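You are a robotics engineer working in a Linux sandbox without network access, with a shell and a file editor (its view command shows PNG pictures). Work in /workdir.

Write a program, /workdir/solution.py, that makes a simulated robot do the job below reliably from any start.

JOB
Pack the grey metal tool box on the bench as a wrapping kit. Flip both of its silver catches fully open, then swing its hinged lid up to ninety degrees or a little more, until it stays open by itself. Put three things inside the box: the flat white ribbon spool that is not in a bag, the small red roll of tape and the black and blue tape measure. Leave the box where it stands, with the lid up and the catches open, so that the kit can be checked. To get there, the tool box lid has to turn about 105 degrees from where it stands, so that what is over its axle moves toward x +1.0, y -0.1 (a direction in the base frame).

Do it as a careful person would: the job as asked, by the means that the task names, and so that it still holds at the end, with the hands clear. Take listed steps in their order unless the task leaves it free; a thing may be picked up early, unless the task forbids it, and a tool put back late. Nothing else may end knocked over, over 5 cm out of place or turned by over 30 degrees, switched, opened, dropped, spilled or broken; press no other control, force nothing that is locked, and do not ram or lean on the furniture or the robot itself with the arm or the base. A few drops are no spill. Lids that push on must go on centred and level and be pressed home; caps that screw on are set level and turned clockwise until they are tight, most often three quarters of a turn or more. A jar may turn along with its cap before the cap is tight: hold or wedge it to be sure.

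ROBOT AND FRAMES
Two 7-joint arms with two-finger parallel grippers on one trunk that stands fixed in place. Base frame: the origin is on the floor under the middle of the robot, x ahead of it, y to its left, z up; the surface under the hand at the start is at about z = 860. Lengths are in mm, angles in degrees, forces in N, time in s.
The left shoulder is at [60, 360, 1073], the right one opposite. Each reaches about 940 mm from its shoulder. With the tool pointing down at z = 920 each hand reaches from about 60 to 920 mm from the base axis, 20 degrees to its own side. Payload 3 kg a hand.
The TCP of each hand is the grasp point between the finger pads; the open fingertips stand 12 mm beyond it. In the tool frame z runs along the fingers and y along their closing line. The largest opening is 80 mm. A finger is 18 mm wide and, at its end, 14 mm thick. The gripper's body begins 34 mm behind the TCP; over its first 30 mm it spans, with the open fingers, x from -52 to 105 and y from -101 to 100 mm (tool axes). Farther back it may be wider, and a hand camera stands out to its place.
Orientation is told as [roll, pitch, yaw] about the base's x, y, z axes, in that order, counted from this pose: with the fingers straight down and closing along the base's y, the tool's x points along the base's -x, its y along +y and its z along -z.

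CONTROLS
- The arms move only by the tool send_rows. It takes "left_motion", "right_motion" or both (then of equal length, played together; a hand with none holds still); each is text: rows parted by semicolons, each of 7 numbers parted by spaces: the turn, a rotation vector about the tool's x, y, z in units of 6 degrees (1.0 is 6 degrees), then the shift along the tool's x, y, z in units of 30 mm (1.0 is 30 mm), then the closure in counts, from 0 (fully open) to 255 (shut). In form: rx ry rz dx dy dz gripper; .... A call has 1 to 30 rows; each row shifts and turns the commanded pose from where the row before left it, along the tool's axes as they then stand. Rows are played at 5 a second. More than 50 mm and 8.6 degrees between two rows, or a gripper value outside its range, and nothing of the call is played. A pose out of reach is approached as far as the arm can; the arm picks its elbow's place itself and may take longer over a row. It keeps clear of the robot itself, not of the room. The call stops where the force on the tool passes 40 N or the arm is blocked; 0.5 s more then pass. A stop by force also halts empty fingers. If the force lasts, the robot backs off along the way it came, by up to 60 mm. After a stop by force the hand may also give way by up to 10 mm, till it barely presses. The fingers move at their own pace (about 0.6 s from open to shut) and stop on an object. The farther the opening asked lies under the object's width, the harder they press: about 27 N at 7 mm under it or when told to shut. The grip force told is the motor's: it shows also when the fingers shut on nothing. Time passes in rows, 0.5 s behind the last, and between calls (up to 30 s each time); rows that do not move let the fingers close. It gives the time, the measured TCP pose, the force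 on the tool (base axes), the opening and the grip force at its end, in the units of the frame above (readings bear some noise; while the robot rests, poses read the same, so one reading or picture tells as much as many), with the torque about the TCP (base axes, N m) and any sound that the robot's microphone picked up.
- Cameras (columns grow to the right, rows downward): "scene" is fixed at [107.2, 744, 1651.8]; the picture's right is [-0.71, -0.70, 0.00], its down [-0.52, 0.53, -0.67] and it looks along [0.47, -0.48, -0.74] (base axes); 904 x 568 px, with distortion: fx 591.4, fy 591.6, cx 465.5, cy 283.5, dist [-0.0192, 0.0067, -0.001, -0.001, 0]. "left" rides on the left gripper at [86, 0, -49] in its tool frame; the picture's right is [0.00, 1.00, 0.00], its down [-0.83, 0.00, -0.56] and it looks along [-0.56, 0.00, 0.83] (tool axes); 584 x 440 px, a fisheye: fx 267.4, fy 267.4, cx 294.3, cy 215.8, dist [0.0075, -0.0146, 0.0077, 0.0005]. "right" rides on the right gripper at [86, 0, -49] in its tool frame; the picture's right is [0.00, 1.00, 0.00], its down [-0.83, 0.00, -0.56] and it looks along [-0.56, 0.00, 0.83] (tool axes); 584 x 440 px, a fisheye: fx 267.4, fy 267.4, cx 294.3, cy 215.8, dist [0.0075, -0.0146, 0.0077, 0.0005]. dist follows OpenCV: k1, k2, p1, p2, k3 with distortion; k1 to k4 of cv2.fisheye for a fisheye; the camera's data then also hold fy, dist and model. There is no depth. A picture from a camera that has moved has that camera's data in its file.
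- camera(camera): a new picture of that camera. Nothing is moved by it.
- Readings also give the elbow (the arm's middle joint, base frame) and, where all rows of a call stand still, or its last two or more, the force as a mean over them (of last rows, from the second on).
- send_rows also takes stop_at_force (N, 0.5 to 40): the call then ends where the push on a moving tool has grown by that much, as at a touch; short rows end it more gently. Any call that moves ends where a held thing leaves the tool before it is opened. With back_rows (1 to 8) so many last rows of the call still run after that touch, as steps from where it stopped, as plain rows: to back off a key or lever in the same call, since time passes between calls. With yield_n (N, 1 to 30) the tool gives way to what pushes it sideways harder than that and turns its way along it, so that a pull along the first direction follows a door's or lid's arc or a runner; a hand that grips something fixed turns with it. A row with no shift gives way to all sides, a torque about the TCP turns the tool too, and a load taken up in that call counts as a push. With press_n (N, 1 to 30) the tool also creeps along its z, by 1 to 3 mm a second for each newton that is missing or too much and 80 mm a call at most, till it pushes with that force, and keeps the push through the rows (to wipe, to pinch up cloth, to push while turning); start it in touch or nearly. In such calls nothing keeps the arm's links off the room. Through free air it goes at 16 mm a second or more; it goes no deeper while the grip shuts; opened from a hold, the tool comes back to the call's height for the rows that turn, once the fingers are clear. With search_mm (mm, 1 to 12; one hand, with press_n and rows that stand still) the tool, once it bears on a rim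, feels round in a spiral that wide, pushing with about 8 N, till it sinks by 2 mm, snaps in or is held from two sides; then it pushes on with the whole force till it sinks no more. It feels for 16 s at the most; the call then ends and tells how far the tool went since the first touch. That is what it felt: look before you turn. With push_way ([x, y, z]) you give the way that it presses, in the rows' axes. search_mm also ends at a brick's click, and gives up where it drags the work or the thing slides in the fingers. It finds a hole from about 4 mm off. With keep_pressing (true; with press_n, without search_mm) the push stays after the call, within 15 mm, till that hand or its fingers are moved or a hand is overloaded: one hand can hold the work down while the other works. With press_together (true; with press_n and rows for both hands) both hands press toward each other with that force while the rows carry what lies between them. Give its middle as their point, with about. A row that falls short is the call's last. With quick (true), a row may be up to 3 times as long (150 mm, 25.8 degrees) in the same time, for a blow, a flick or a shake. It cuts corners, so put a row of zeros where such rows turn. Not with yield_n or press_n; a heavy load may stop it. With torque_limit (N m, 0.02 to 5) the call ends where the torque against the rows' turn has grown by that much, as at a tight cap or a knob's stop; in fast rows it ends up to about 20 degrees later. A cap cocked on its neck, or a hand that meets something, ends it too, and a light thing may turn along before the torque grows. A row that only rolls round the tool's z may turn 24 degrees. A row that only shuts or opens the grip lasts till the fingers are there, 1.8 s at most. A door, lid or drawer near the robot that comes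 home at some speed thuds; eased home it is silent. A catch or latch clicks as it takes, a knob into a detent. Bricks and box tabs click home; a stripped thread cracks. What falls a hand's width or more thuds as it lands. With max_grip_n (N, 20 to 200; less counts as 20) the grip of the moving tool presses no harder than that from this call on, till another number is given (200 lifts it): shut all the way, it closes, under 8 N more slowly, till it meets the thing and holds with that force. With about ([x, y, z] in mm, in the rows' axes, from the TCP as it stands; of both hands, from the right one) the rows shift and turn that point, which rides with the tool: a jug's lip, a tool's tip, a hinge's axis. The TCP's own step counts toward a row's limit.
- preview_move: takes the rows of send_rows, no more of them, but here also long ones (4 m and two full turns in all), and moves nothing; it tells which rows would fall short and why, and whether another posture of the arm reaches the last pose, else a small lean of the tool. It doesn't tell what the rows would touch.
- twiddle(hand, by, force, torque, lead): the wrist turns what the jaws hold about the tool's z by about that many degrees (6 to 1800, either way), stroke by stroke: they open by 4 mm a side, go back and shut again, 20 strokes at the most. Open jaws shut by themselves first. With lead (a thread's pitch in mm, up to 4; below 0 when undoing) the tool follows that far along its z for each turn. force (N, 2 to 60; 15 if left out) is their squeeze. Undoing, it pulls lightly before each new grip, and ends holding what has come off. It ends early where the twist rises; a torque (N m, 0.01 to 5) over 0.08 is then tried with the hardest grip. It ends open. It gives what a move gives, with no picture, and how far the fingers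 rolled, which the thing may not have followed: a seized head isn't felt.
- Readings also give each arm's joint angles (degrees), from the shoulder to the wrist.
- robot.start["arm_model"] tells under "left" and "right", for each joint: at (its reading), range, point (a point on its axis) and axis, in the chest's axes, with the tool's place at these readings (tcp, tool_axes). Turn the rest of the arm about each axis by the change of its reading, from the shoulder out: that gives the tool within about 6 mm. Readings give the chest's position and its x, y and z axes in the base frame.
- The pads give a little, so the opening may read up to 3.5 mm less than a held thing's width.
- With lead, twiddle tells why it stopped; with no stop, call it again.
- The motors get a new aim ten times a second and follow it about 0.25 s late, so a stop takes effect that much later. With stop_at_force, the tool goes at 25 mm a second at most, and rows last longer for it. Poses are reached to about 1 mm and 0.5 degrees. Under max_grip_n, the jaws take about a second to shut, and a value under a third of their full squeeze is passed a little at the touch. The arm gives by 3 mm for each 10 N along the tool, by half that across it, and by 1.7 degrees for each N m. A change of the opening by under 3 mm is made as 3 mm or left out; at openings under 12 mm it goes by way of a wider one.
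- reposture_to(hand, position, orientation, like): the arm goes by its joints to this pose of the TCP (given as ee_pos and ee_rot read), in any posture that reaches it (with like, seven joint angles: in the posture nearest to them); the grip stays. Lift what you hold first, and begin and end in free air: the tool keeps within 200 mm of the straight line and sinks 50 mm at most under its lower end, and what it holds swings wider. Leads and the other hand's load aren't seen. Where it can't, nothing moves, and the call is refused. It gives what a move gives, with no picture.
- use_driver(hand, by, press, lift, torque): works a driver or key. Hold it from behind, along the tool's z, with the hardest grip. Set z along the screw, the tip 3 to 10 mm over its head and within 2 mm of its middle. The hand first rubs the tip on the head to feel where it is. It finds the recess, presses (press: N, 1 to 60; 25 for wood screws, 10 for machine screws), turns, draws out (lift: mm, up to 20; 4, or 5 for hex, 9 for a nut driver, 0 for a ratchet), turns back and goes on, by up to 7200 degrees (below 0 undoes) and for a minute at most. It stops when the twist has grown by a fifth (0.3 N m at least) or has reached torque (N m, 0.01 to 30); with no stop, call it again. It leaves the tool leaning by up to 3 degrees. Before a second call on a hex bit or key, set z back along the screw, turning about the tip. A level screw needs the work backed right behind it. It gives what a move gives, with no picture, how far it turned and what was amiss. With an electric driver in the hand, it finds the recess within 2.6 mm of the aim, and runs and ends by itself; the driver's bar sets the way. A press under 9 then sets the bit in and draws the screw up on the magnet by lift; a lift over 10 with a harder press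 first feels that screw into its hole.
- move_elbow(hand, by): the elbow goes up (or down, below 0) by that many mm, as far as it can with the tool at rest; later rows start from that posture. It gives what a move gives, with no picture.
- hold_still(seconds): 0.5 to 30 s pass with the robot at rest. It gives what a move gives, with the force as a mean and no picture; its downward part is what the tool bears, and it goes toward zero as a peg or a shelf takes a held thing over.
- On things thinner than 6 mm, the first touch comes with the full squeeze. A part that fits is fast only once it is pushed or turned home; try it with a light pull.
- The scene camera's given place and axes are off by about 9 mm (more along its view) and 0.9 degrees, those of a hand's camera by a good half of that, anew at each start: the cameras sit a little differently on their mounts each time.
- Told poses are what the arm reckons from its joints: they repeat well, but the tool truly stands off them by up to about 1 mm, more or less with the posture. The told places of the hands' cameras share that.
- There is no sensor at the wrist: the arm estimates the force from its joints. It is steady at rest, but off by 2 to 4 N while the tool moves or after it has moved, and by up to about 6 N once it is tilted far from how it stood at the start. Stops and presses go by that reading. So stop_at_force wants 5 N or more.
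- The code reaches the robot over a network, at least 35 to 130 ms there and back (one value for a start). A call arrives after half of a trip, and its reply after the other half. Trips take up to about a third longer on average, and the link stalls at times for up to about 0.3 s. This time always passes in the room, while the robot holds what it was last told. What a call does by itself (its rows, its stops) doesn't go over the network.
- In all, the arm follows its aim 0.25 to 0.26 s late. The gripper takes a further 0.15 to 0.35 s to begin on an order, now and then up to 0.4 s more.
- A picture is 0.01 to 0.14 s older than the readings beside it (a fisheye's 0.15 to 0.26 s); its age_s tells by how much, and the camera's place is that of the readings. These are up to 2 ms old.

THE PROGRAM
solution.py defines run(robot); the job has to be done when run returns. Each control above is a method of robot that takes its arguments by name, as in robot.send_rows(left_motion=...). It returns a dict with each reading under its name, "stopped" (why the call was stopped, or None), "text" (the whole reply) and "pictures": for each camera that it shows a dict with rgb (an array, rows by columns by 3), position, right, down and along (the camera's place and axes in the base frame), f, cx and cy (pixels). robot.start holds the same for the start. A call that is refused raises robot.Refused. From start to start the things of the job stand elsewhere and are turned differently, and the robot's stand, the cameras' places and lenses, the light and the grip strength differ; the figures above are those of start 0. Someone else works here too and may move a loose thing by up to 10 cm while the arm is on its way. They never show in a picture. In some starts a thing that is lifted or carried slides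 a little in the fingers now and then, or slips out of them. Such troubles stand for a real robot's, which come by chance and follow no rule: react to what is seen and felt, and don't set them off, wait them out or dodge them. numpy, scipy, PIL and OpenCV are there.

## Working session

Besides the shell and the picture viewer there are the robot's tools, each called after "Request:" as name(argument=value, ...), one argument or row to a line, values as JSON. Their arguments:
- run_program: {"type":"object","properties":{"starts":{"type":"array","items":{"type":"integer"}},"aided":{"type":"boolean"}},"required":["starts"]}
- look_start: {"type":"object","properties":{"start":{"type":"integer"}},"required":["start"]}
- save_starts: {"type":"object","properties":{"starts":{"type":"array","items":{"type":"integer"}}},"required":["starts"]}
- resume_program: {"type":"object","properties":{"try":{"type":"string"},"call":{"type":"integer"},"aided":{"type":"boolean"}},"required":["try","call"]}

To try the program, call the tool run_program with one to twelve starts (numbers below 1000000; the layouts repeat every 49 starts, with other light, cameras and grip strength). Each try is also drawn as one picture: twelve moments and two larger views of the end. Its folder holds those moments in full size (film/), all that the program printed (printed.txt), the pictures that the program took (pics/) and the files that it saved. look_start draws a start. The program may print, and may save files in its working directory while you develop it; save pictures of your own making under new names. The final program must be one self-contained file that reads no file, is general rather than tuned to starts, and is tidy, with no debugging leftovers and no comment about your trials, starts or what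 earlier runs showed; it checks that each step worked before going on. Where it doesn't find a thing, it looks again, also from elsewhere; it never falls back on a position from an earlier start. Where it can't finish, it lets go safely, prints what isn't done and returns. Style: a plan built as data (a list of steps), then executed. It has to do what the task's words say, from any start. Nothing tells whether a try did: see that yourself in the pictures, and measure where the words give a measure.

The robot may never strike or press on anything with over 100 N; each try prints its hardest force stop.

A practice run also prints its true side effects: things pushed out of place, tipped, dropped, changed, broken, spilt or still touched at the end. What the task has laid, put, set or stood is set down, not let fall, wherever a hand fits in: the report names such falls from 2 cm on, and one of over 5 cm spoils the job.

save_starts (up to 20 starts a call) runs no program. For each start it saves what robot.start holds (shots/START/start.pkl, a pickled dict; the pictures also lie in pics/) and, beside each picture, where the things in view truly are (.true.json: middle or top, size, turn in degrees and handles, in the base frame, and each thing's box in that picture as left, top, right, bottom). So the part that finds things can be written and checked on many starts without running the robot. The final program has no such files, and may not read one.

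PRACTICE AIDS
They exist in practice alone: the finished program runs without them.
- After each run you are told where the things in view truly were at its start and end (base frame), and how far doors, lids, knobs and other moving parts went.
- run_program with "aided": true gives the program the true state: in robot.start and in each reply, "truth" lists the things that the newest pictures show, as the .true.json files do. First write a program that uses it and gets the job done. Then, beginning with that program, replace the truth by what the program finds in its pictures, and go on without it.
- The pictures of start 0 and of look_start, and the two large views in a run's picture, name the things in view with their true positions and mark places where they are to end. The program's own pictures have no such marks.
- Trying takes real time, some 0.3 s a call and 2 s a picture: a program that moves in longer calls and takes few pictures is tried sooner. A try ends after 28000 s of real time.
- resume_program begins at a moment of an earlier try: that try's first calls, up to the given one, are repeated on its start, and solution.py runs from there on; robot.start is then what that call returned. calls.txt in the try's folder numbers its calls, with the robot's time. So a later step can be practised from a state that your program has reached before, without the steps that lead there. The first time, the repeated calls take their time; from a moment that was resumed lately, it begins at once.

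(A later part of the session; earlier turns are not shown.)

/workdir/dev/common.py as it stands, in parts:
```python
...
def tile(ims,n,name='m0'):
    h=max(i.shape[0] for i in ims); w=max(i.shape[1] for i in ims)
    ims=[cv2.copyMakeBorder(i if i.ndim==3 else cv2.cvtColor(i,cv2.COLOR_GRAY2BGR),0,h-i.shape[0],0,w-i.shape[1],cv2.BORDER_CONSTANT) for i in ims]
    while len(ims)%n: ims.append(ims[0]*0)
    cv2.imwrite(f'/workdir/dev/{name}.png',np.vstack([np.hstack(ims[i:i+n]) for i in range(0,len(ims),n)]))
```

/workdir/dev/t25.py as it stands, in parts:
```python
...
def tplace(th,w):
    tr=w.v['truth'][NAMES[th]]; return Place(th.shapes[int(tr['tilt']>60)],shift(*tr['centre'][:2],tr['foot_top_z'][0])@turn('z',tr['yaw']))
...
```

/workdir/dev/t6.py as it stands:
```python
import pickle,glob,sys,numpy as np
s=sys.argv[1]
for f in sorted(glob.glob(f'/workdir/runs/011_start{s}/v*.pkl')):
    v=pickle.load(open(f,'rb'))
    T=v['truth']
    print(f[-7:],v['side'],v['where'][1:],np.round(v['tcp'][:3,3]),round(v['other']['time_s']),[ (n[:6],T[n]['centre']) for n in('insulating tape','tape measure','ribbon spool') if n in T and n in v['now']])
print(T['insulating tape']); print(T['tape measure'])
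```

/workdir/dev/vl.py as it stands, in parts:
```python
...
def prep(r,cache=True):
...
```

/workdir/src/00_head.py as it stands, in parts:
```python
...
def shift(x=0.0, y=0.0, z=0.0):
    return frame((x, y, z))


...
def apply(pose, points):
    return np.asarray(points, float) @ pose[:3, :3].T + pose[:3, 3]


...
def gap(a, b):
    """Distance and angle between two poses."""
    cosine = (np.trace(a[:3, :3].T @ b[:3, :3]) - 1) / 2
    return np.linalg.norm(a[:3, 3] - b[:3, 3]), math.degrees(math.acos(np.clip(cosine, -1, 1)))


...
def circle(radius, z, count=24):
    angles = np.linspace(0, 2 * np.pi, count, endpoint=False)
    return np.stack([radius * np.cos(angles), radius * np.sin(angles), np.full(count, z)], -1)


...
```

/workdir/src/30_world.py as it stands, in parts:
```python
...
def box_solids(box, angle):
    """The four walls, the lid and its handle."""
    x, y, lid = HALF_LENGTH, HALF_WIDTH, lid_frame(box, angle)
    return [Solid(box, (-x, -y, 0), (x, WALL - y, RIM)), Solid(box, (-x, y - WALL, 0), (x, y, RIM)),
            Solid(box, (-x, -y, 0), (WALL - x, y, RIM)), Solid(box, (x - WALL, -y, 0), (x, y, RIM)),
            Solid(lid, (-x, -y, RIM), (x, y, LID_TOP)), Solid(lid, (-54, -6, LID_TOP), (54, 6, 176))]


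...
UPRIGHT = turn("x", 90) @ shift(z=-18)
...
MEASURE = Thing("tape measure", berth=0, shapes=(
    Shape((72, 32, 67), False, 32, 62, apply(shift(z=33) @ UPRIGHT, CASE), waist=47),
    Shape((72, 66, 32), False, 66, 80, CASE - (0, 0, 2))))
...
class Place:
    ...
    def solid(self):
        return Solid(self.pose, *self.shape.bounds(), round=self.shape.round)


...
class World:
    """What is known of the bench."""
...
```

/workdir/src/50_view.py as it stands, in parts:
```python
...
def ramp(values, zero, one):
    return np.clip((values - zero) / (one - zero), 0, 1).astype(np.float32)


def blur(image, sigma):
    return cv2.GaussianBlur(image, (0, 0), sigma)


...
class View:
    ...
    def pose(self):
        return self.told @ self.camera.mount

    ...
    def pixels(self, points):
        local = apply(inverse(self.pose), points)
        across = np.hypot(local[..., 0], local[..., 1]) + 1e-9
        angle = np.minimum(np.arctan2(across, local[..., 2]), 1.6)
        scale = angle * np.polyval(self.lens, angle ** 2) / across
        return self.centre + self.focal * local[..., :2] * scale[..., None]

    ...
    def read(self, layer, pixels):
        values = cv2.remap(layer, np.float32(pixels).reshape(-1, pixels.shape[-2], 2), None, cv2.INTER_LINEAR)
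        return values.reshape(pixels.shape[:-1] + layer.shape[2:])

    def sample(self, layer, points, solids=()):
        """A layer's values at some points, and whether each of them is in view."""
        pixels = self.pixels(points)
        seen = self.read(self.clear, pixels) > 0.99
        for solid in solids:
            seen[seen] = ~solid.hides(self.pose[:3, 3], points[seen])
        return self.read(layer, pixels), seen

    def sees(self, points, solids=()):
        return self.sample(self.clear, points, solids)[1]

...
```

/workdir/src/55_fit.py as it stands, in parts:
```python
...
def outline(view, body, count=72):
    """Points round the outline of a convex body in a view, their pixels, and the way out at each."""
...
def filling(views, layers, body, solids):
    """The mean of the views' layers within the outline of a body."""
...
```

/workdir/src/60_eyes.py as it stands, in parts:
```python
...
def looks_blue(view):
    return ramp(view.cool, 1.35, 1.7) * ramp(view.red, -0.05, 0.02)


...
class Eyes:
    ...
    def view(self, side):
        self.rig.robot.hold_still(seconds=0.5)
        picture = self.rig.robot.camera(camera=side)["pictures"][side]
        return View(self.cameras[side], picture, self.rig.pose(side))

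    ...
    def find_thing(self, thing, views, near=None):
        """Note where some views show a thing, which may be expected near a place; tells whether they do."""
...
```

```bash
cd /workdir && time python3 dev/t25.py 2>&1 | tail -50; python3 dev/t6.py 103 2>&1 | head -50; cat dev/eyes_aided.py dev/build_aided.sh
```

```text
011_start103 [-0.58 -0.71 -0.48] 0.9 [True, True, True, True, True, True, True]
    ribbon True 0.8 0.98 [ 1.8 -1.7  0. ] / 0.36 [ 675 -870  857] sh0
    roll o True 1.5 1.00 [ 0.9 -0.6  0. ] / 0.58 [399 282 847] sh1near
    tape m True 2.6 0.76 [ 0.6 -1.6  2.2] 2 / 0.77 [1049 -589  860] sh1
011_start105 [ 0.6  -1.6  -0.07] 0.8 [True, True, True, True, True, True, True]
    ribbon True 0.8 0.98 [0.3 0.3 0. ] / 0.41 [ 723 -870  858] sh0
    roll o True 1.5 0.98 [-0.6  0.9  0. ] / 0.65 [356 372 856] sh1near
    tape m True 2.6 0.86 [-1.  -0.7  0. ] 0 / 0.55 [665 434 858] sh1
011_start111 [ 0.21  1.06 -0.14] 0.8 [True, True, True, True, True, True, True]
    ribbon True 0.8 0.98 [-0.3 -0.   0. ] / 0.34 [ 776 -868  853] sh0
    roll o True 1.5 0.94 [ 1.1 -0.4  0. ] / 0.55 [348 419 847] sh1near
    tape m True 2.7 0.85 [ 1.5 -0.   0. ] -1 / 0.59 [720 425 857] sh0
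011_start112 [-0.21  0.05 -0.57] 0.8 [True, True, True, True, True, True, True]
    ribbon True 0.7 0.99 [-0.7  0.8  0. ] / 0.32 [ 678 -820  857] sh0
    roll o True 1.4 1.00 [-0.9 -0.5  0. ] / 0.63 [275 334 849] sh1near
    tape m True 2.7 0.72 [-1.4 -1.3  0. ] 2 / 0.60 [1114  672  862] sh1
011_start114 [-0.06 -0.98  0.16] 0.8 [True, True, True, True, True, True, True]
    ribbon True 0.9 0.99 [ 0.9 -0.9  0. ] / 0.37 [ 729 -917  855] sh0
    roll o True 1.7 0.99 [0.  0.4 0. ] / 0.67 [431 388 852] sh1near
    tape m True 2.6 0.85 [-0.2 -0.1  0. ] -1 / 0.65 [1100 -637  861] sh1
011_start117 [ 0.01  0.36 -0.38] 0.7 [True, True, True, True, True, True, True]
    ribbon True 0.6 0.98 [2.6 0.4 0. ] / 0.34 [ 776 -780  856] sh0
    roll o True 1.2 1.00 [1.  1.5 0. ] / 0.87 [ 643 -918  860] sh1
    tape m True 2.3 0.89 [0.1 1.1 0. ] 1 / 0.66 [715 533 859] sh1
011_start125 [0.18 0.46 0.4 ] 0.6 [True, True, True, True, True, True, True]
    ribbon True 0.6 0.97 [0.  1.7 0. ] / 0.36 [ 774 -870  858] sh0
    roll o True 1.1 0.98 [-0.8  0.8  0. ] / 0.63 [396 453 855] sh1near
    tape m True 2.0 0.86 [1.1 0.4 0. ] 0 / 0.62 [713 434 859] sh1
011_start127 [1.5  1.77 0.4 ] 0.6 [True, True, True, False, True, True, True]
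    ribbon True 0.7 0.94 [-0.9 -2.3  0. ] / 0.38 [ 769 -861  854] sh0
    roll o True 1.3 0.95 [0.3 0.2 0. ] / 0.61 [329 331 849] sh1near
    tape m True 2.2 0.78 [-1.2  2.1  0. ] 1 / 0.61 [714 431 859] sh1
011_start132 [1.06 0.1  0.5 ] 0.6 [True, True, True, True, True, True, True]
    ribbon True 0.6 0.96 [-0.6  0.2  0. ] / 0.32 [ 675 -862  855] sh0
    roll o True 1.3 0.96 [ 0.5 -0.4  0. ] / 0.59 [290 455 852] sh1near
    tape m True 2.2 0.69 [0.3 0.9 1.2] 1 / 0.77 [1121  613  860] sh1
011_start134 [-0.08 -0.51 -0.38] 0.6 [True, True, True, True, True, True, True]
    ribbon True 0.6 0.96 [-0.3  0.9  0. ] / 0.35 [ 677 -777  856] sh0
    roll o True 1.3 1.00 [-1.3  0.3  0. ] / 0.72 [ 546 -918  861] sh1
    tape m True 2.3 0.76 [-1.4 -0.6  0. ] 2 / 0.57 [614 533 857] sh1
011_start139 [ 0.17  0.27 -0.25] 0.7 [True, True, True, True, True, True, True]
    ribbon True 0.7 0.96 [-1.1 -0.1  0. ] / 0.36 [ 679 -819  853] sh0
    roll o True 1.2 1.00 [-0.7 -0.7  0. ] / 0.61 [388 357 847] sh1near
    tape m True 2.3 0.90 [-0.2 -0.9  0. ] -0 / 0.67 [1045 -536  860] sh0
011_start142 [ 0.55 -1.3  -0.04] 0.6 [True, True, True, False, True, True, True]
    ribbon True 0.6 0.97 [-2.3  1.3  0. ] / 0.34 [ 615 -578  857] sh0
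    roll o True 1.2 1.00 [-0.9 -0.3  0. ] / 0.69 [256 367 844] sh1near
    tape m True 2.1 0.76 [-0.1  0.   0. ] 1 / 0.60 [640 493 854] sh1
v00.pkl left ['run', 'survey', 'look'] [ 400.  301. 1319.] 6 [('insula', [397.0, 288.0, 869.0]), ('tape m', [228.0, 186.0, 893.0]), ('ribbon', [827.0, 347.0, 872.0])]
v01.pkl left ['run', 'survey', 'look'] [ 620.  430. 1270.] 10 [('insula', [397.0, 288.0, 869.0]), ('tape m', [228.0, 186.0, 893.0]), ('ribbon', [827.0, 347.0, 872.0])]
v02.pkl left ['run', 'survey', 'look'] [ 541.  140. 1190.] 16 [('insula', [397.0, 288.0, 869.0]), ('tape m', [228.0, 186.0, 893.0]), ('ribbon', [827.0, 347.0, 872.0])]
v03.pkl right ['run', 'survey', 'look'] [ 430. -270. 1380.] 27 [('insula', [397.0, 288.0, 869.0]), ('tape m', [228.0, 186.0, 893.0]), ('ribbon', [827.0, 347.0, 872.0])]
v04.pkl right ['run', 'survey', 'look'] [ 581. -520. 1330.] 32 [('insula', [397.0, 288.0, 869.0]), ('tape m', [228.0, 186.0, 893.0]), ('ribbon', [827.0, 347.0, 872.0])]
v05.pkl right ['run', 'survey', 'look'] [ 480.   30. 1190.] 38 [('insula', [397.0, 288.0, 869.0]), ('tape m', [228.0, 186.0, 893.0]), ('ribbon', [827.0, 347.0, 872.0])]
v06.pkl right ['run', 'survey', 'look'] [ 480.   30. 1260.] 42 [('insula', [397.0, 288.0, 869.0]), ('tape m', [228.0, 186.0, 893.0]), ('ribbon', [827.0, 347.0, 872.0])]
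v07.pkl right ['run', 'survey', 'look'] [ 515. -134. 1185.] 47 [('insula', [397.0, 288.0, 869.0]), ('tape m', [228.0, 186.0, 893.0]), ('ribbon', [827.0, 347.0, 872.0])]
v08.pkl right ['run', 'survey', 'look'] [ 603. -421. 1186.] 54 [('insula', [397.0, 288.0, 869.0]), ('tape m', [228.0, 186.0, 893.0]), ('ribbon', [827.0, 347.0, 872.0])]
v09.pkl right ['open_catch', 'begin_on_box', 'look'] [ 541. -410. 1185.] 60 [('insula', [397.0, 288.0, 869.0]), ('tape m', [228.0, 186.0, 893.0]), ('ribbon', [827.0, 347.0, 872.0])]
v10.pkl right ['run', 'open_catch', 'look'] [ 603. -421. 1185.] 76 [('insula', [397.0, 288.0, 869.0]), ('tape m', [228.0, 186.0, 893.0]), ('ribbon', [827.0, 347.0, 872.0])]
v11.pkl right ['open_catch', 'begin_on_box', 'look'] [ 681. -368. 1185.] 82 [('insula', [397.0, 288.0, 869.0]), ('tape m', [228.0, 186.0, 893.0]), ('ribbon', [827.0, 347.0, 872.0])]
v12.pkl right ['run', 'open_catch', 'look'] [ 603. -421. 1185.] 97 [('insula', [397.0, 288.0, 869.0]), ('tape m', [228.0, 186.0, 893.0]), ('ribbon', [827.0, 347.0, 872.0])]
v13.pkl right ['raise_lid', 'begin_on_box', 'look'] [ 479. -426. 1185.] 103 [('insula', [397.0, 288.0, 869.0]), ('tape m', [228.0, 186.0, 893.0]), ('ribbon', [827.0, 347.0, 872.0])]
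v14.pkl right ['run', 'raise_lid', 'look'] [ 603. -420. 1185.] 129 [('insula', [397.0, 288.0, 869.0]), ('tape m', [228.0, 186.0, 893.0]), ('ribbon', [827.0, 347.0, 872.0])]
v15.pkl left ['carry', 'take', 'sight'] [ 716.  380. 1186.] 142 [('insula', [397.0, 288.0, 869.0]), ('tape m', [228.0, 186.0, 893.0]), ('ribbon', [827.0, 347.0, 872.0])]
v16.pkl left ['carry', 'take', 'sight'] [847. 381. 949.] 146 [('insula', [397.0, 288.0, 869.0]), ('tape m', [228.0, 186.0, 893.0]), ('ribbon', [827.0, 347.0, 872.0])]
v17.pkl left ['shift_aside', 'carry', 'set_down'] [ 390.   89. 1185.] 175 [('insula', [397.0, 288.0, 869.0]), ('tape m', [228.0, 186.0, 893.0]), ('ribbon', [391.0, 49.0, 872.0])]
v18.pkl right ['carry', 'take', 'sight'] [ 411.   89. 1185.] 189 [('insula', [397.0, 288.0, 869.0]), ('tape m', [228.0, 186.0, 893.0]), ('ribbon', [391.0, 49.0, 872.0])]
v19.pkl right ['carry', 'take', 'sight'] [410.  91. 949.] 193 [('insula', [397.0, 288.0, 869.0]), ('tape m', [228.0, 186.0, 893.0]), ('ribbon', [391.0, 49.0, 872.0])]
v20.pkl right ['pack', 'carry', 'set_down'] [ 496. -305. 1185.] 222 [('insula', [397.0, 288.0, 869.0]), ('tape m', [228.0, 186.0, 893.0]), ('ribbon', [458.0, -313.0, 876.0])]
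v21.pkl right ['carry', 'take', 'sight'] [ 363.  222. 1185.] 229 [('insula', [397.0, 288.0, 869.0]), ('tape m', [228.0, 186.0, 893.0]), ('ribbon', [458.0, -313.0, 876.0])]
v22.pkl right ['carry', 'take', 'sight'] [396. 288. 950.] 233 [('insula', [397.0, 288.0, 869.0]), ('tape m', [228.0, 186.0, 893.0]), ('ribbon', [458.0, -313.0, 876.0])]
v23.pkl right ['pack', 'carry', 'set_down'] [ 641. -283. 1184.] 262 [('insula', [639.0, -282.0, 873.0]), ('tape m', [228.0, 186.0, 893.0]), ('ribbon', [458.0, -313.0, 876.0])]
v24.pkl right ['carry', 'take', 'sight'] [ 228.  185. 1185.] 268 [('insula', [639.0, -282.0, 873.0]), ('tape m', [228.0, 186.0, 893.0]), ('ribbon', [458.0, -313.0, 876.0])]
v25.pkl right ['carry', 'take', 'sight'] [229. 188. 983.] 272 [('insula', [639.0, -282.0, 873.0]), ('tape m', [228.0, 186.0, 893.0]), ('ribbon', [458.0, -313.0, 876.0])]
v26.pkl left ['prepare', 'search', 'look'] [ 256.  214. 1245.] 296 [('insula', [639.0, -282.0, 873.0]), ('tape m', [609.0, -12.0, 876.0]), ('ribbon', [458.0, -313.0, 876.0])]
v27.pkl right ['carry', 'take', 'sight'] [ 535.   13. 1185.] 310 [('insula', [639.0, -282.0, 873.0]), ('tape m', [609.0, -12.0, 876.0]), ('ribbon', [458.0, -313.0, 876.0])]
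v28.pkl right ['carry', 'take', 'sight'] [614.  15. 978.] 313 [('insula', [639.0, -282.0, 873.0]), ('tape m', [609.0, -12.0, 876.0]), ('ribbon', [458.0, -313.0, 876.0])]
v29.pkl right ['prepare', 'search', 'look'] [ 581.  -40. 1245.] 332 [('insula', [639.0, -282.0, 873.0]), ('tape m', [609.0, -12.0, 876.0]), ('ribbon', [458.0, -313.0, 876.0])]
v30.pkl right ['carry', 'take', 'sight'] [ 536.   13. 1185.] 340 [('insula', [639.0, -282.0, 873.0]), ('tape m', [609.0, -12.0, 876.0]), ('ribbon', [458.0, -313.0, 876.0])]
v31.pkl right ['carry', 'take', 'sight'] [613.  15. 977.] 343 [('insula', [639.0, -282.0, 873.0]), ('tape m', [609.0, -12.0, 876.0]), ('ribbon', [458.0, -313.0, 876.0])]
v32.pkl right ['prepare', 'search', 'look'] [ 581.  -40. 1245.] 361 [('insula', [639.0, -282.0, 873.0]), ('tape m', [609.0, -12.0, 876.0]), ('ribbon', [458.0, -313.0, 876.0])]
v33.pkl right ['carry', 'take', 'sight'] [ 535.   13. 1185.] 369 [('insula', [639.0, -282.0, 873.0]), ('tape m', [609.0, -12.0, 876.0]), ('ribbon', [458.0, -313.0, 876.0])]
v34.pkl right ['carry', 'take', 'sight'] [615.  16. 976.] 372 [('insula', [639.0, -282.0, 873.0]), ('tape m', [609.0, -12.0, 876.0]), ('ribbon', [458.0, -313.0, 876.0])]
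{'name': 'insulating tape', 'centre': [639.0, -282.0, 873.0], 'size': [62.0, 62.0, 19.0], 'yaw': -72.0, 'tilt': 0, 'foot_top_z': [864.0, 883.0]}
{'name': 'tape measure', 'centre': [609.0, -12.0, 876.0], 'size': [72.0, 32.0, 67.0], 'yaw': 80.0, 'tilt': 90, 'foot_top_z': [860.0, 892.0]}

TRUE_NAMES={SPOOL:'ribbon spool',ROLL:'insulating tape',MEASURE:'tape measure'}
class Eyes:
    def __init__(s,rig,world):
        s.rig,s.world=rig,world; s.T={}; s.log=[]; s.note(rig.robot.start)
    def note(s,r):
        t=r['truth']; t=t['things'] if isinstance(t,dict) else t
        s.now={x['name']:x for x in t}; s.T.update(s.now)
    def view(s,side):
        import pickle
        if not type(s.rig.robot).__name__=='Mock': s.rig.robot.hold_still(seconds=0.5)
        r=s.rig.robot.camera(camera=side); s.note(r)
        if not type(s.rig.robot).__name__=='Mock':
            import traceback
            pickle.dump(dict(pic=r['pictures'][side],side=side,truth=s.T,now=list(s.now),opening=s.rig.opening(side),tcp=s.rig.pose(side),other=s.rig.reading,
                             where=[f.name for f in traceback.extract_stack()[-5:-1]]),open(f'v{len(s.log):02d}.pkl','wb'))
        s.log.append(side); return side
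    def calibrate(s): pass
    def find_box(s,views=None):
        b=s.T['tool box']; yaw=b['yaw']
        s.world.box=shift(*b['centre'][:2],BENCH)@turn('z',yaw)
    follow_box=find_box
    def find_catches(s,views): pass
    def find_things(s,views):
        for th in THINGS: s.find_thing(th,None)
    def find_thing(s,th,view,near=None):
        t=s.T.get(TRUE_NAMES[th])
        if t is None: return False
        yaw=t['yaw']
        if near is not None:
            y0=math.degrees(math.atan2(near.pose[1,0],near.pose[0,0])); yaw=y0 if th.shapes[0].round else y0+(yaw-y0+90)%180-90
        s.world.places[th]=Place(th.shapes[0],shift(*t['centre'][:2],t['foot_top_z'][0])@turn('z',yaw)); return True
    def catch_angle(s,view,x):
        for n in('left tool box catch','right tool box catch'):
            if abs(apply(inverse(s.world.box),s.T[n]['pivot'])[0]-x)<30: return s.T[n]['now']
    def lid_angle(s,view): return s.T['tool box lid']['now']
    def free_spots(s,th):
        out=[]; sp=s.T['ribbon spool'] if 'sp' not in s.__dict__ else s.sp; s.sp=sp; dx=sp['centre'][0]-927
        for x in range(int(370+dx),int(520+dx),30):
            for y in range(-100,400,30):
                room=float(clearance(np.array([[x,y,BENCH+10.]]),s.world.solids(th)))-th.shapes[0].size[0]/2
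                if room>15: out.append((5*shortage(room,70)+abs(y-50)/100+abs(x-450)/100,x,y))
        return sorted(out)[:3]
cd /workdir && cat src/00_head.py src/10_arm.py src/20_rig.py src/30_world.py src/40_plan.py dev/eyes_aided.py src/70_job.py > solution.py
real	1m41.656s
user	2m32.096s
sys	0m1.185s
```

```bash
cd /workdir && cat > dev/t26.py <<'EOF'
exec(open('/workdir/dev/t25.py').read().split("if __name__=='__main__':")[0])
def crop(w,p,half=36,s=3):
    u,v=w.pixels(np.array([p],float))[0]
    M=np.array([[s,0,-(u-half)*s],[0,s,-(v-half)*s]],float)
    return cv2.warpAffine(bgr(w.v),M,(2*half*s,2*half*s),flags=cv2.INTER_CUBIC)
if __name__=='__main__':
  ims=[]
  for r,ps in (('011_start103',[(228,186,890),(1049,-589,880)]),('011_start132',[None,(1121,613,880)]),('011_start117',[None,(715,533,880)])):
    W=prep(r)
    for p in ps:
        p=p or W[0].v['truth']['tape measure']['centre']
        ws=[w for w in W[:9] if w.sees(np.array([p],float))[0]]
        ws.sort(key=lambda w:np.linalg.norm(w.pose[:3,3]-p))
        row=[crop(w,p) for w in ws[:5]]
        while len(row)<5: row.append(row[0]*0)
        ims+=row
  tile(ims,5)
EOF
python3 dev/t26.py
```

```text
(no output)
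```

View /workdir/dev/m0.png

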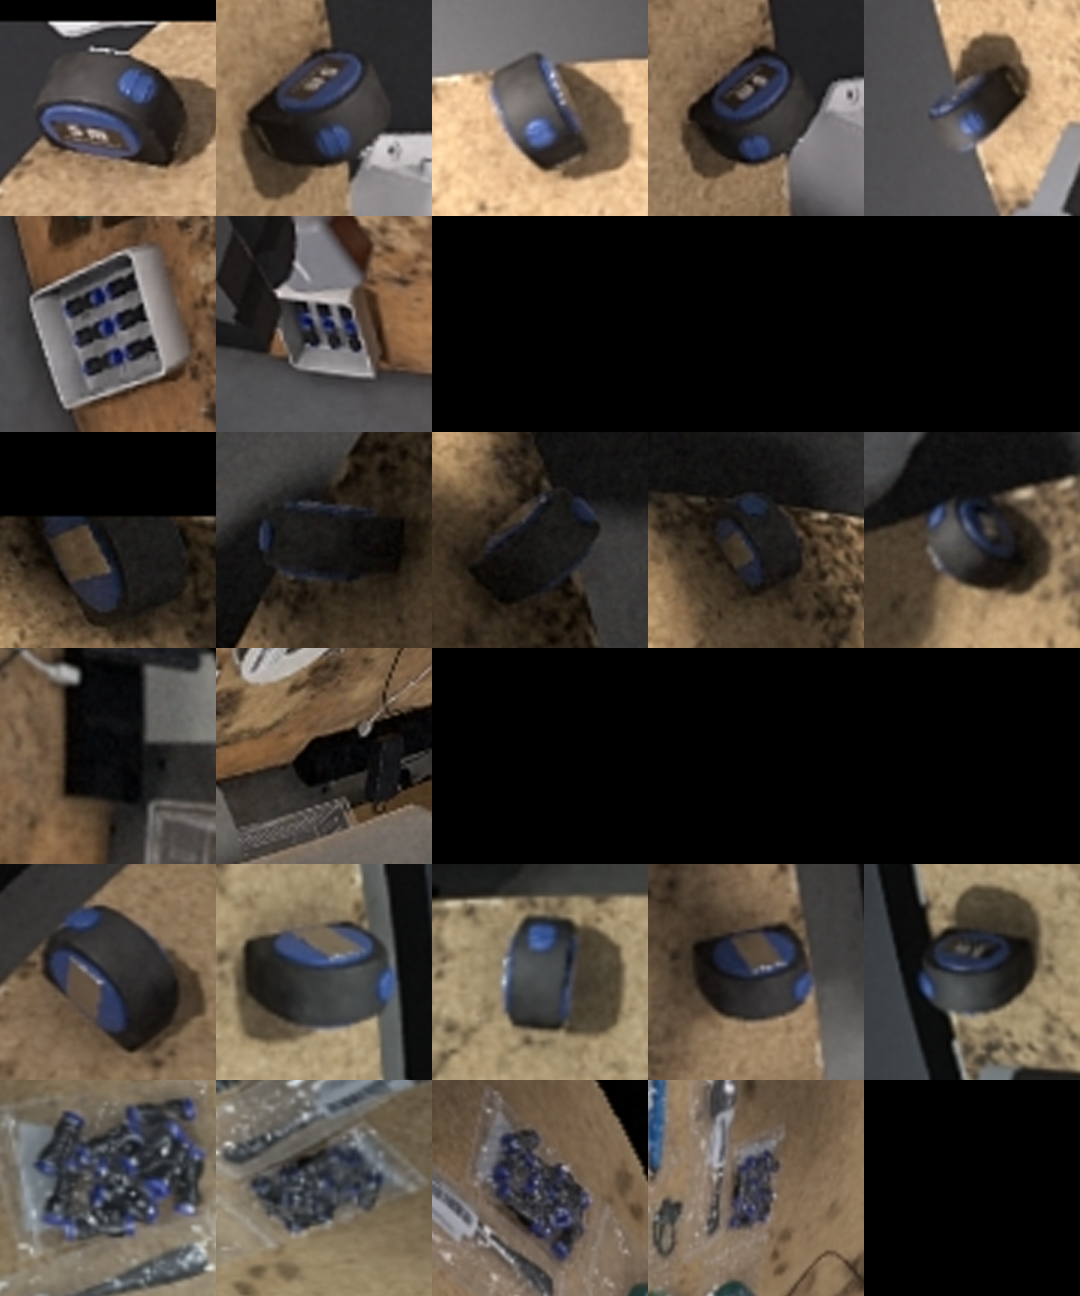

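```bash
cd /workdir && cat > dev/t27.py <<'EOF'
exec(open('/workdir/dev/t26.py').read().split("if __name__=='__main__':\n  ims")[0])
def rings(shape,r):
    P=np.vstack([circle(r,-0.5),circle(r,36.5)])
    return apply(shift(z=33)@UPRIGHT,P) if shape.waist else P-(0,0,2)
def ringfill(views,place,r,solids):
    vals=[]
    for v in views:
        x,seen=v.sample(looks_blue(v),apply(place.pose,rings(place.shape,r)),solids+[place.solid()])
        vals.extend(x[seen])
    return np.mean(vals) if vals else 0
if __name__=='__main__':
  for r in RUNS:
    W=prep(r); E=Eyes(R0,World()); E.world.box=tb(W[0])
    E.find_thing(MEASURE,W[:9]); T=tplace(MEASURE,W[6]); sol=box_solids(E.world.box,0)
    F=sorted([f for f in E.found if f[1] and f[0]>0.45],key=lambda f:-f[0]); out=[]; 
    print(r)
    for m,p in F:
        if any(gap(p.pose,q.pose)[0]<10 and p.shape is q.shape for q in out): continue
        out.append(p)
        print('   ','TRUE ' if gap(p.pose,T.pose)[0]<8 and p.shape is T.shape else 'false',f'{m:.2f}',p.pose[:3,3].round(),MEASURE.shapes.index(p.shape),np.array([ringfill(W[:9],p,rr,sol) for rr in (18,21,23,25)]),round(filling(W[:9],[looks_blue(v) for v in W[:9]],apply(p.pose,p.shape.body),sol),2))
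EOF
python3 dev/t27.py
```

```text
011_start103
    false 0.77 [1049. -589.  860.] 1 [0.2  0.27 0.32 0.32] 0.26
    TRUE  0.76 [229. 184. 862.] 0 [0.49 0.63 0.64 0.58] 0.29
    false 0.63 [1108.  632.  860.] 0 [0.19 0.19 0.17 0.15] 0.13
    false 0.61 [1126.  650.  860.] 1 [0.23 0.23 0.23 0.24] 0.16
    false 0.60 [1034. -588.  860.] 0 [0.19 0.25 0.28 0.29] 0.24
    false 0.59 [1129.  630.  861.] 1 [0.13 0.16 0.18 0.2 ] 0.12
    false 0.58 [1024. -576.  860.] 0 [0.24 0.18 0.16 0.14] 0.23
    false 0.57 [1133.  642.  860.] 1 [0.18 0.22 0.23 0.23] 0.16
    false 0.57 [616. 433. 856.] 1 [0.16 0.18 0.19 0.19] 0.19
    false 0.56 [1053. -558.  859.] 1 [0.19 0.21 0.2  0.21] 0.16
    false 0.56 [1111.  645.  859.] 0 [0.17 0.15 0.14 0.12] 0.15
    false 0.53 [222. 200. 863.] 1 [0.35 0.36 0.35 0.32] 0.27
    false 0.51 [1051. -601.  860.] 1 [0.27 0.28 0.28 0.3 ] 0.24
    false 0.47 [1020. -549.  859.] 0 [0.2  0.17 0.14 0.11] 0.11
011_start105
    TRUE  0.86 [395.  86. 860.] 0 [0.24 0.31 0.31 0.28] 0.21
    false 0.55 [665. 434. 858.] 1 [0.19 0.22 0.23 0.22] 0.2
    false 0.54 [1110. -619.  858.] 0 [0.22 0.18 0.15 0.12] 0.14
    false 0.52 [1098. -606.  867.] 1 [0.07 0.09 0.09 0.08] 0.15
    false 0.52 [668. 423. 861.] 0 [0.22 0.15 0.12 0.09] 0.17
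    false 0.47 [1101. -585.  855.] 1 [0.29 0.29 0.3  0.29] 0.18
    false 0.46 [392.  92. 864.] 1 [0.29 0.26 0.23 0.2 ] 0.17
    false 0.45 [1088. -586.  860.] 0 [0.18 0.2  0.22 0.22] 0.17
011_start111
    TRUE  0.85 [347. 310. 860.] 0 [0.21 0.26 0.25 0.22] 0.2
    false 0.59 [720. 425. 857.] 0 [0.24 0.2  0.19 0.18] 0.23
    false 0.56 [715. 435. 858.] 1 [0.27 0.28 0.29 0.28] 0.23
    false 0.51 [1150. -585.  861.] 1 [0.12 0.16 0.19 0.2 ] 0.16
    false 0.51 [726. 423. 864.] 1 [0.2  0.15 0.13 0.11] 0.21
    false 0.50 [1162. -586.  860.] 1 [0.06 0.09 0.11 0.15] 0.15
    false 0.48 [689. 430. 861.] 1 [0.18 0.18 0.18 0.18] 0.17
    false 0.48 [716. 409. 861.] 0 [0.13 0.13 0.14 0.16] 0.19
    false 0.47 [350. 316. 867.] 1 [0.3  0.3  0.28 0.24] 0.17
    false 0.46 [1145. -585.  860.] 0 [0.1  0.17 0.2  0.19] 0.15
    false 0.45 [730. 436. 857.] 1 [0.3  0.21 0.15 0.12] 0.23
011_start112
    TRUE  0.72 [219. 235. 860.] 0 [0.35 0.39 0.38 0.34] 0.19
    false 0.60 [1114.  672.  862.] 1 [0.07 0.08 0.09 0.11] 0.06
    false 0.59 [614. 484. 857.] 1 [0.23 0.23 0.22 0.21] 0.19
    false 0.59 [1121.  692.  860.] 1 [0.17 0.15 0.14 0.13] 0.08
    false 0.57 [1103.  668.  860.] 0 [0.11 0.1  0.09 0.1 ] 0.08
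    false 0.57 [210. 247. 864.] 1 [0.16 0.14 0.15 0.17] 0.19
    false 0.57 [1125.  671.  862.] 1 [0.08 0.06 0.05 0.04] 0.06
    false 0.52 [1105.  679.  859.] 0 [0.11 0.1  0.11 0.11] 0.08
    false 0.50 [1049. -536.  861.] 1 [0.29 0.35 0.36 0.33] 0.22
    false 0.49 [1045. -535.  859.] 0 [0.32 0.28 0.29 0.28] 0.21
    false 0.48 [617. 475. 862.] 0 [0.28 0.22 0.17 0.14] 0.18
    false 0.47 [1060. -535.  860.] 1 [0.14 0.14 0.15 0.18] 0.21
    false 0.45 [627. 471. 863.] 1 [0.16 0.11 0.11 0.11] 0.16
011_start114
    TRUE  0.85 [296. 102. 860.] 0 [0.16 0.29 0.35 0.34] 0.18
    false 0.65 [1100. -637.  861.] 1 [0.14 0.16 0.18 0.19] 0.16
    false 0.64 [1100. -662.  864.] 1 [0.08 0.07 0.07 0.08] 0.12
    false 0.60 [1106. -658.  861.] 0 [0.22 0.21 0.17 0.15] 0.12
    false 0.58 [1091. -635.  858.] 0 [0.15 0.21 0.24 0.23] 0.15
    false 0.57 [664. 383. 859.] 1 [0.19 0.21 0.22 0.22] 0.2
    false 0.57 [1104. -685.  858.] 1 [0.   0.01 0.03 0.05] 0.08
    false 0.53 [1073. -621.  859.] 0 [0.16 0.12 0.1  0.08] 0.15
    false 0.53 [669. 373. 861.] 0 [0.22 0.18 0.15 0.13] 0.18
    false 0.52 [280. 105. 863.] 1 [0.15 0.17 0.19 0.21] 0.16
    false 0.46 [1104. -648.  860.] 1 [0.2  0.2  0.2  0.18] 0.16
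    false 0.45 [1077. -668.  859.] 0 [0.07 0.06 0.06 0.05] 0.09
011_start117
    TRUE  0.89 [341. 253. 860.] 0 [0.43 0.5  0.52 0.49] 0.22
    false 0.66 [715. 533. 859.] 1 [0.19 0.22 0.23 0.25] 0.2
    false 0.64 [719. 522. 859.] 0 [0.17 0.11 0.09 0.08] 0.19
    false 0.61 [1162. -486.  858.] 1 [0.24 0.24 0.25 0.29] 0.25
    false 0.58 [343. 271. 858.] 1 [0.14 0.16 0.19 0.2 ] 0.19
    false 0.55 [1145. -485.  858.] 0 [0.36 0.33 0.32 0.31] 0.25
    false 0.48 [716. 505. 862.] 0 [0.11 0.13 0.16 0.19] 0.15
    false 0.47 [346. 260. 864.] 1 [0.17 0.18 0.17 0.18] 0.18
    false 0.46 [1143. -459.  860.] 0 [0.28 0.23 0.19 0.16] 0.16
    false 0.45 [1160. -460.  859.] 1 [0.17 0.17 0.17 0.18] 0.14
011_start125
    TRUE  0.86 [514.  64. 860.] 0 [0.22 0.24 0.24 0.22] 0.14
    false 0.62 [713. 434. 859.] 1 [0.2  0.23 0.24 0.24] 0.22
    false 0.59 [718. 425. 859.] 0 [0.24 0.17 0.13 0.12] 0.2
    false 0.49 [1153. -583.  858.] 1 [0.32 0.34 0.34 0.34] 0.23
    false 0.47 [716. 412. 860.] 0 [0.13 0.13 0.13 0.15] 0.18
011_start127
    TRUE  0.77 [362. -53. 860.] 0 [0.24 0.29 0.29 0.29] 0.21
    false 0.61 [714. 431. 859.] 1 [0.14 0.18 0.2  0.19] 0.16
    false 0.58 [717. 421. 859.] 0 [0.21 0.15 0.12 0.11] 0.15
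    false 0.54 [1152. -586.  859.] 1 [0.17 0.19 0.22 0.26] 0.19
    false 0.51 [629. 198. 853.] 1 [0.12 0.1  0.09 0.08] 0.07
    false 0.48 [724. 431. 861.] 1 [0.19 0.16 0.12 0.09] 0.16
011_start132
    false 0.77 [1121.  613.  860.] 1 [0.17 0.23 0.26 0.27] 0.11
    false 0.71 [1103.  612.  861.] 0 [0.12 0.11 0.09 0.08] 0.11
    TRUE  0.70 [229. -87. 861.] 0 [0.38 0.44 0.45 0.42] 0.18
    false 0.69 [1124.  606.  860.] 0 [0.06 0.06 0.07 0.08] 0.13
    false 0.67 [1121.  628.  860.] 1 [0.2  0.25 0.24 0.25] 0.15
    false 0.65 [1051. -585.  861.] 1 [0.17 0.29 0.32 0.34] 0.22
    false 0.59 [1103.  638.  860.] 0 [0.08 0.08 0.09 0.09] 0.14
    false 0.55 [1122.  641.  860.] 1 [0.4  0.36 0.33 0.33] 0.17
    false 0.54 [614. 434. 859.] 1 [0.21 0.24 0.25 0.25] 0.21
    false 0.53 [1037. -584.  860.] 0 [0.12 0.16 0.21 0.24] 0.2
    false 0.51 [1125.  600.  862.] 1 [0.1  0.15 0.19 0.2 ] 0.09
    false 0.48 [225. -85. 868.] 1 [0.16 0.18 0.19 0.2 ] 0.15
    false 0.47 [615. 421. 862.] 0 [0.24 0.21 0.19 0.17] 0.19
    false 0.47 [1052. -600.  861.] 1 [0.27 0.25 0.25 0.23] 0.22
011_start134
    TRUE  0.76 [260. 137. 860.] 0 [0.5  0.48 0.44 0.38] 0.27
    false 0.57 [614. 533. 857.] 1 [0.23 0.25 0.25 0.25] 0.2
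    false 0.50 [631. 508. 859.] 0 [0.17 0.16 0.16 0.16] 0.13
    false 0.49 [627. 507. 865.] 1 [0.24 0.19 0.17 0.16] 0.17
    false 0.49 [616. 523. 863.] 0 [0.32 0.27 0.2  0.14] 0.19
    false 0.47 [254. 139. 866.] 1 [0.36 0.31 0.3  0.25] 0.2
    false 0.46 [263. 154. 862.] 1 [0.3  0.24 0.19 0.15] 0.2
011_start139
    TRUE  0.90 [434.  47. 860.] 0 [0.3  0.38 0.38 0.34] 0.21
    false 0.67 [1045. -536.  860.] 0 [0.37 0.34 0.32 0.3 ] 0.29
    false 0.66 [1062. -536.  861.] 1 [0.12 0.16 0.26 0.33] 0.29
    false 0.59 [1051. -536.  861.] 1 [0.34 0.41 0.43 0.41] 0.3
    false 0.57 [613. 482. 858.] 1 [0.2  0.22 0.23 0.23] 0.2
    false 0.52 [1059. -523.  860.] 0 [0.52 0.43 0.35 0.33] 0.35
    false 0.52 [612. 472. 859.] 0 [0.28 0.29 0.25 0.21] 0.19
    false 0.48 [439.  54. 867.] 1 [0.25 0.26 0.26 0.22] 0.17
011_start142
    TRUE  0.76 [251. -53. 860.] 0 [0.21 0.25 0.24 0.23] 0.18
    false 0.60 [640. 493. 854.] 1 [0.26 0.25 0.23 0.2 ] 0.2
    false 0.55 [614. 487. 863.] 1 [0.18 0.19 0.21 0.21] 0.21
    false 0.50 [254. -49. 867.] 1 [0.17 0.17 0.17 0.19] 0.13
    false 0.50 [614. 473. 861.] 0 [0.32 0.31 0.26 0.19] 0.2
    false 0.47 [640. 494. 841.] 0 [0.29 0.27 0.26 0.25] 0.19
    false 0.46 [632. 478. 856.] 0 [0.2  0.14 0.12 0.1 ] 0.18
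```

```bash
cd /workdir && cat > dev/t28.py <<'EOF'
exec(open('/workdir/dev/t27.py').read().split("if __name__=='__main__':\n  for r in RUNS")[0])
def inner(view,body):
    points = outline(view, body, 36)[0]
    return points.mean(0) + np.sqrt(np.linspace(0.02, 0.8, 24))[:, None, None] * (points - points.mean(0))
def feats(views,p,sol):
    X=[];rough=[]
    for v in views:
        I=inner(v,apply(p.pose,p.shape.body))
        x,seen=v.sample(np.dstack([v.cool,v.red,v.bright,looks_blue(v),abs(v.light-blur(v.light,1.5))]),I,sol)
        X.append(x[seen])
    X=np.vstack(X); b=X[:,3]>0.7
    return f'blue{b.mean():.2f} {np.median(X[b,:3],0) if b.any() else 0} rest {np.median(X[~b,:3],0)} rough {np.median(X[:,4]):.3f} {np.percentile(X[:,4],30):.3f} n{len(X)/864:.1f}'
if __name__=='__main__':
  C={}
  for r in RUNS:
    W=prep(r); E=Eyes(R0,World()); E.world.box=tb(W[0])
    E.find_thing(MEASURE,W[:9]); T=tplace(MEASURE,W[6]); sol=box_solids(E.world.box,0)
    F=sorted([f for f in E.found if f[1] and f[0]>0.5],key=lambda f:-f[0]); out=[]; 
    print(r)
    for m,p in F:
        if any(gap(p.pose,q.pose)[0]<60 for q in out): continue
        out.append(p)
        print('   ','TRUE ' if gap(p.pose,T.pose)[0]<8 and p.shape is T.shape else 'false',f'{m:.2f}',p.pose[:2,3].round(),MEASURE.shapes.index(p.shape),feats(W[:9],p,sol))
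EOF
python3 dev/t28.py
```

```text
011_start103
    false 0.77 [1049. -589.] 1 blue0.22 [ 2.19  0.14 -0.89] rest [ 1.12  0.01 -0.62] rough 0.166 0.133 n1.8
    TRUE  0.76 [229. 184.] 0 blue0.28 [ 1.98  0.06 -0.73] rest [ 0.89  0.04 -0.92] rough 0.061 0.034 n7.0
    false 0.63 [1108.  632.] 0 blue0.01 [ 1.62  0.02 -2.52] rest [ 1.33  0.04 -2.27] rough 0.054 0.033 n2.4
    false 0.57 [616. 433.] 1 blue0.13 [ 1.79  0.13 -0.59] rest [ 1.11  0.05 -0.73] rough 0.077 0.053 n8.0
011_start105
    TRUE  0.86 [395.  86.] 0 blue0.20 [ 2.05  0.06 -1.01] rest [ 0.94  0.03 -1.22] rough 0.035 0.018 n7.2
    false 0.55 [665. 434.] 1 blue0.15 [ 1.78  0.13 -0.55] rest [ 1.14  0.04 -0.63] rough 0.059 0.039 n7.6
    false 0.54 [1110. -619.] 0 blue0.12 [ 1.85  0.13 -0.89] rest [ 1.02  0.01 -0.57] rough 0.082 0.051 n2.7
011_start111
    TRUE  0.85 [347. 310.] 0 blue0.19 [ 1.99  0.05 -0.84] rest [ 0.89  0.02 -1.06] rough 0.046 0.026 n7.9
    false 0.59 [720. 425.] 0 blue0.18 [ 1.81  0.13 -0.62] rest [ 1.16  0.04 -0.66] rough 0.074 0.051 n6.4
    false 0.51 [1150. -585.] 1 blue0.13 [ 2.15  0.12 -1.05] rest [ 1.03  0.01 -0.48] rough 0.074 0.032 n2.0
011_start112
    TRUE  0.72 [219. 235.] 0 blue0.16 [ 2.08  0.07 -0.73] rest [ 0.88  0.03 -0.81] rough 0.038 0.021 n5.8
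    false 0.60 [1114.  672.] 1 blue0.01 [ 1.65  0.03 -2.25] rest [ 1.27  0.03 -2.25] rough 0.064 0.038 n2.0
    false 0.59 [614. 484.] 1 blue0.14 [ 1.76  0.12 -0.67] rest [ 1.14  0.05 -0.67] rough 0.054 0.037 n7.0
    false 0.50 [1049. -536.] 1 blue0.20 [ 2.03  0.13 -0.85] rest [ 1.07  0.02 -0.58] rough 0.110 0.075 n3.6
011_start114
    TRUE  0.85 [296. 102.] 0 blue0.17 [ 1.97  0.07 -0.86] rest [ 0.89  0.03 -0.97] rough 0.041 0.024 n7.0
    false 0.65 [1100. -637.] 1 blue0.13 [ 1.94  0.14 -0.78] rest [ 1.08  0.03 -0.52] rough 0.089 0.055 n2.3
    false 0.57 [664. 383.] 1 blue0.14 [ 1.76  0.13 -0.68] rest [ 1.16  0.05 -0.7 ] rough 0.053 0.036 n8.0
011_start117
    TRUE  0.89 [341. 253.] 0 blue0.21 [ 2.05  0.07 -0.76] rest [ 0.9   0.02 -0.85] rough 0.036 0.018 n6.0
    false 0.66 [715. 533.] 1 blue0.15 [ 1.8   0.13 -0.75] rest [ 1.15  0.04 -0.71] rough 0.069 0.048 n4.5
    false 0.61 [1162. -486.] 1 blue0.22 [ 2.12  0.14 -0.99] rest [ 1.13  0.02 -0.7 ] rough 0.122 0.082 n2.9
011_start125
    TRUE  0.86 [514.  64.] 0 blue0.12 [ 1.96  0.06 -0.79] rest [ 0.91  0.02 -0.85] rough 0.041 0.021 n8.0
    false 0.62 [713. 434.] 1 blue0.16 [ 1.79  0.13 -0.71] rest [ 1.16  0.05 -0.73] rough 0.074 0.051 n7.0
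011_start127
    TRUE  0.77 [362. -53.] 0 blue0.19 [ 2.    0.06 -0.86] rest [ 0.93  0.03 -1.06] rough 0.033 0.019 n5.9
    false 0.61 [714. 431.] 1 blue0.12 [ 1.77  0.13 -0.61] rest [ 1.13  0.05 -0.52] rough 0.061 0.039 n9.0
    false 0.54 [1152. -586.] 1 blue0.15 [ 1.91  0.13 -0.82] rest [ 1.18  0.03 -0.55] rough 0.077 0.050 n2.6
    false 0.51 [629. 198.] 1 blue0.00 [ 1.77  0.   -0.4 ] rest [ 1.79 -0.02 -0.24] rough 0.048 0.031 n8.4
011_start132
    false 0.77 [1121.  613.] 1 blue0.06 [ 1.72  0.06 -2.44] rest [ 1.13  0.05 -2.36] rough 0.089 0.055 n2.0
    TRUE  0.70 [229. -87.] 0 blue0.14 [ 1.92  0.08 -1.41] rest [ 0.91  0.03 -1.57] rough 0.049 0.030 n6.7
    false 0.65 [1051. -585.] 1 blue0.19 [ 2.05  0.14 -0.8 ] rest [ 1.07  0.03 -0.56] rough 0.133 0.095 n1.8
    false 0.54 [614. 434.] 1 blue0.15 [ 1.82  0.14 -0.76] rest [ 1.14  0.05 -0.8 ] rough 0.073 0.050 n8.0
011_start134
    TRUE  0.76 [260. 137.] 0 blue0.26 [ 2.04  0.06 -0.7 ] rest [ 0.9   0.03 -0.89] rough 0.031 0.018 n6.2
    false 0.57 [614. 533.] 1 blue0.13 [ 1.79  0.13 -0.55] rest [ 1.11  0.05 -0.65] rough 0.057 0.038 n6.0
011_start139
    TRUE  0.90 [434.  47.] 0 blue0.19 [ 1.98  0.06 -1.  ] rest [ 0.93  0.02 -1.21] rough 0.042 0.022 n7.0
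    false 0.67 [1045. -536.] 0 blue0.27 [ 2.    0.13 -0.87] rest [ 1.13  0.01 -0.49] rough 0.122 0.092 n1.8
    false 0.57 [613. 482.] 1 blue0.15 [ 1.78  0.13 -0.68] rest [ 1.13  0.04 -0.68] rough 0.064 0.044 n8.0
011_start142
    TRUE  0.76 [251. -53.] 0 blue0.17 [ 2.04  0.06 -1.28] rest [ 0.92  0.02 -1.3 ] rough 0.038 0.022 n5.1
    false 0.60 [640. 493.] 1 blue0.15 [ 1.78  0.13 -0.6 ] rest [ 1.16  0.05 -0.63] rough 0.056 0.037 n6.0
```

```bash
cd /workdir && cat > dev/t29.py <<'EOF'
exec(open('/workdir/dev/t28.py').read().split("if __name__=='__main__':\n  C={}")[0])
def nb(view,a,b,s=1.0):
    cool,red=blur(view.cool,s),blur(view.red,s)
    return ramp(cool, 1.45, 1.8) * ramp(red, -0.03, 0.02)*ramp(red,a,b)*ramp(view.bright,-2.3,-1.8)
if __name__=='__main__':
  for r in RUNS:
    W=prep(r); E=Eyes(R0,World()); E.world.box=tb(W[0])
    E.find_thing(MEASURE,W[:9]); T=tplace(MEASURE,W[6]); sol=box_solids(E.world.box,0)
    F=sorted([f for f in E.found if f[1] and f[0]>0.5],key=lambda f:-f[0]); out=[]; 
    print(r)
    L=[[nb(w,*ab) for w in W[:9]] for ab in ((0.12,0.085,0.3),(0.12,0.085,1.0),(0.11,0.08,1.5),(0.13,0.10,1.0))]
    for m,p in F:
        if any(gap(p.pose,q.pose)[0]<60 for q in out): continue
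        out.append(p)
        print('   ','TRUE ' if gap(p.pose,T.pose)[0]<8 and p.shape is T.shape else 'false',f'{m:.2f}',p.pose[:2,3].round(),MEASURE.shapes.index(p.shape),[round(float(filling(W[:9],l,apply(p.pose,p.shape.body),sol)),3) for l in L])
EOF
python3 dev/t29.py
```

```text
011_start103
    false 0.77 [1049. -589.] 1 [0.048, 0.068, 0.073, 0.094]
    TRUE  0.76 [229. 184.] 0 [0.231, 0.205, 0.177, 0.211]
    false 0.63 [1108.  632.] 0 [0.002, 0.001, 0.001, 0.001]
    false 0.57 [616. 433.] 1 [0.021, 0.02, 0.011, 0.036]
011_start105
    TRUE  0.86 [395.  86.] 0 [0.165, 0.15, 0.131, 0.155]
    false 0.55 [665. 434.] 1 [0.027, 0.028, 0.018, 0.044]
    false 0.54 [1110. -619.] 0 [0.025, 0.031, 0.026, 0.048]
011_start111
    TRUE  0.85 [347. 310.] 0 [0.164, 0.143, 0.12, 0.145]
    false 0.59 [720. 425.] 0 [0.038, 0.041, 0.03, 0.062]
    false 0.51 [1150. -585.] 1 [0.067, 0.072, 0.075, 0.088]
011_start112
    TRUE  0.72 [219. 235.] 0 [0.148, 0.137, 0.119, 0.144]
    false 0.60 [1114.  672.] 1 [0.002, 0.001, 0.001, 0.001]
    false 0.59 [614. 484.] 1 [0.03, 0.03, 0.019, 0.046]
    false 0.50 [1049. -536.] 1 [0.043, 0.058, 0.056, 0.082]
011_start114
    TRUE  0.85 [296. 102.] 0 [0.127, 0.116, 0.098, 0.127]
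    false 0.65 [1100. -637.] 1 [0.03, 0.033, 0.031, 0.049]
    false 0.57 [664. 383.] 1 [0.022, 0.02, 0.011, 0.036]
011_start117
    TRUE  0.89 [341. 253.] 0 [0.178, 0.164, 0.143, 0.171]
    false 0.66 [715. 533.] 1 [0.033, 0.034, 0.022, 0.051]
    false 0.61 [1162. -486.] 1 [0.056, 0.075, 0.075, 0.1]
011_start125
    TRUE  0.86 [514.  64.] 0 [0.104, 0.089, 0.071, 0.094]
    false 0.62 [713. 434.] 1 [0.029, 0.03, 0.019, 0.049]
011_start127
    TRUE  0.77 [362. -53.] 0 [0.156, 0.141, 0.119, 0.146]
    false 0.61 [714. 431.] 1 [0.022, 0.019, 0.011, 0.032]
    false 0.54 [1152. -586.] 1 [0.047, 0.054, 0.047, 0.074]
    false 0.51 [629. 198.] 1 [0.026, 0.02, 0.018, 0.02]
011_start132
    false 0.77 [1121.  613.] 1 [0.001, 0.001, 0.001, 0.001]
    TRUE  0.70 [229. -87.] 0 [0.103, 0.094, 0.074, 0.106]
    false 0.65 [1051. -585.] 1 [0.044, 0.051, 0.047, 0.077]
    false 0.54 [614. 434.] 1 [0.028, 0.027, 0.018, 0.044]
011_start134
    TRUE  0.76 [260. 137.] 0 [0.212, 0.198, 0.178, 0.208]
    false 0.57 [614. 533.] 1 [0.019, 0.019, 0.01, 0.036]
011_start139
    TRUE  0.90 [434.  47.] 0 [0.164, 0.15, 0.127, 0.156]
    false 0.67 [1045. -536.] 0 [0.078, 0.095, 0.096, 0.127]
    false 0.57 [613. 482.] 1 [0.029, 0.029, 0.019, 0.047]
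011_start142
    TRUE  0.76 [251. -53.] 0 [0.13, 0.126, 0.108, 0.134]
    false 0.60 [640. 493.] 1 [0.032, 0.032, 0.022, 0.048]
```

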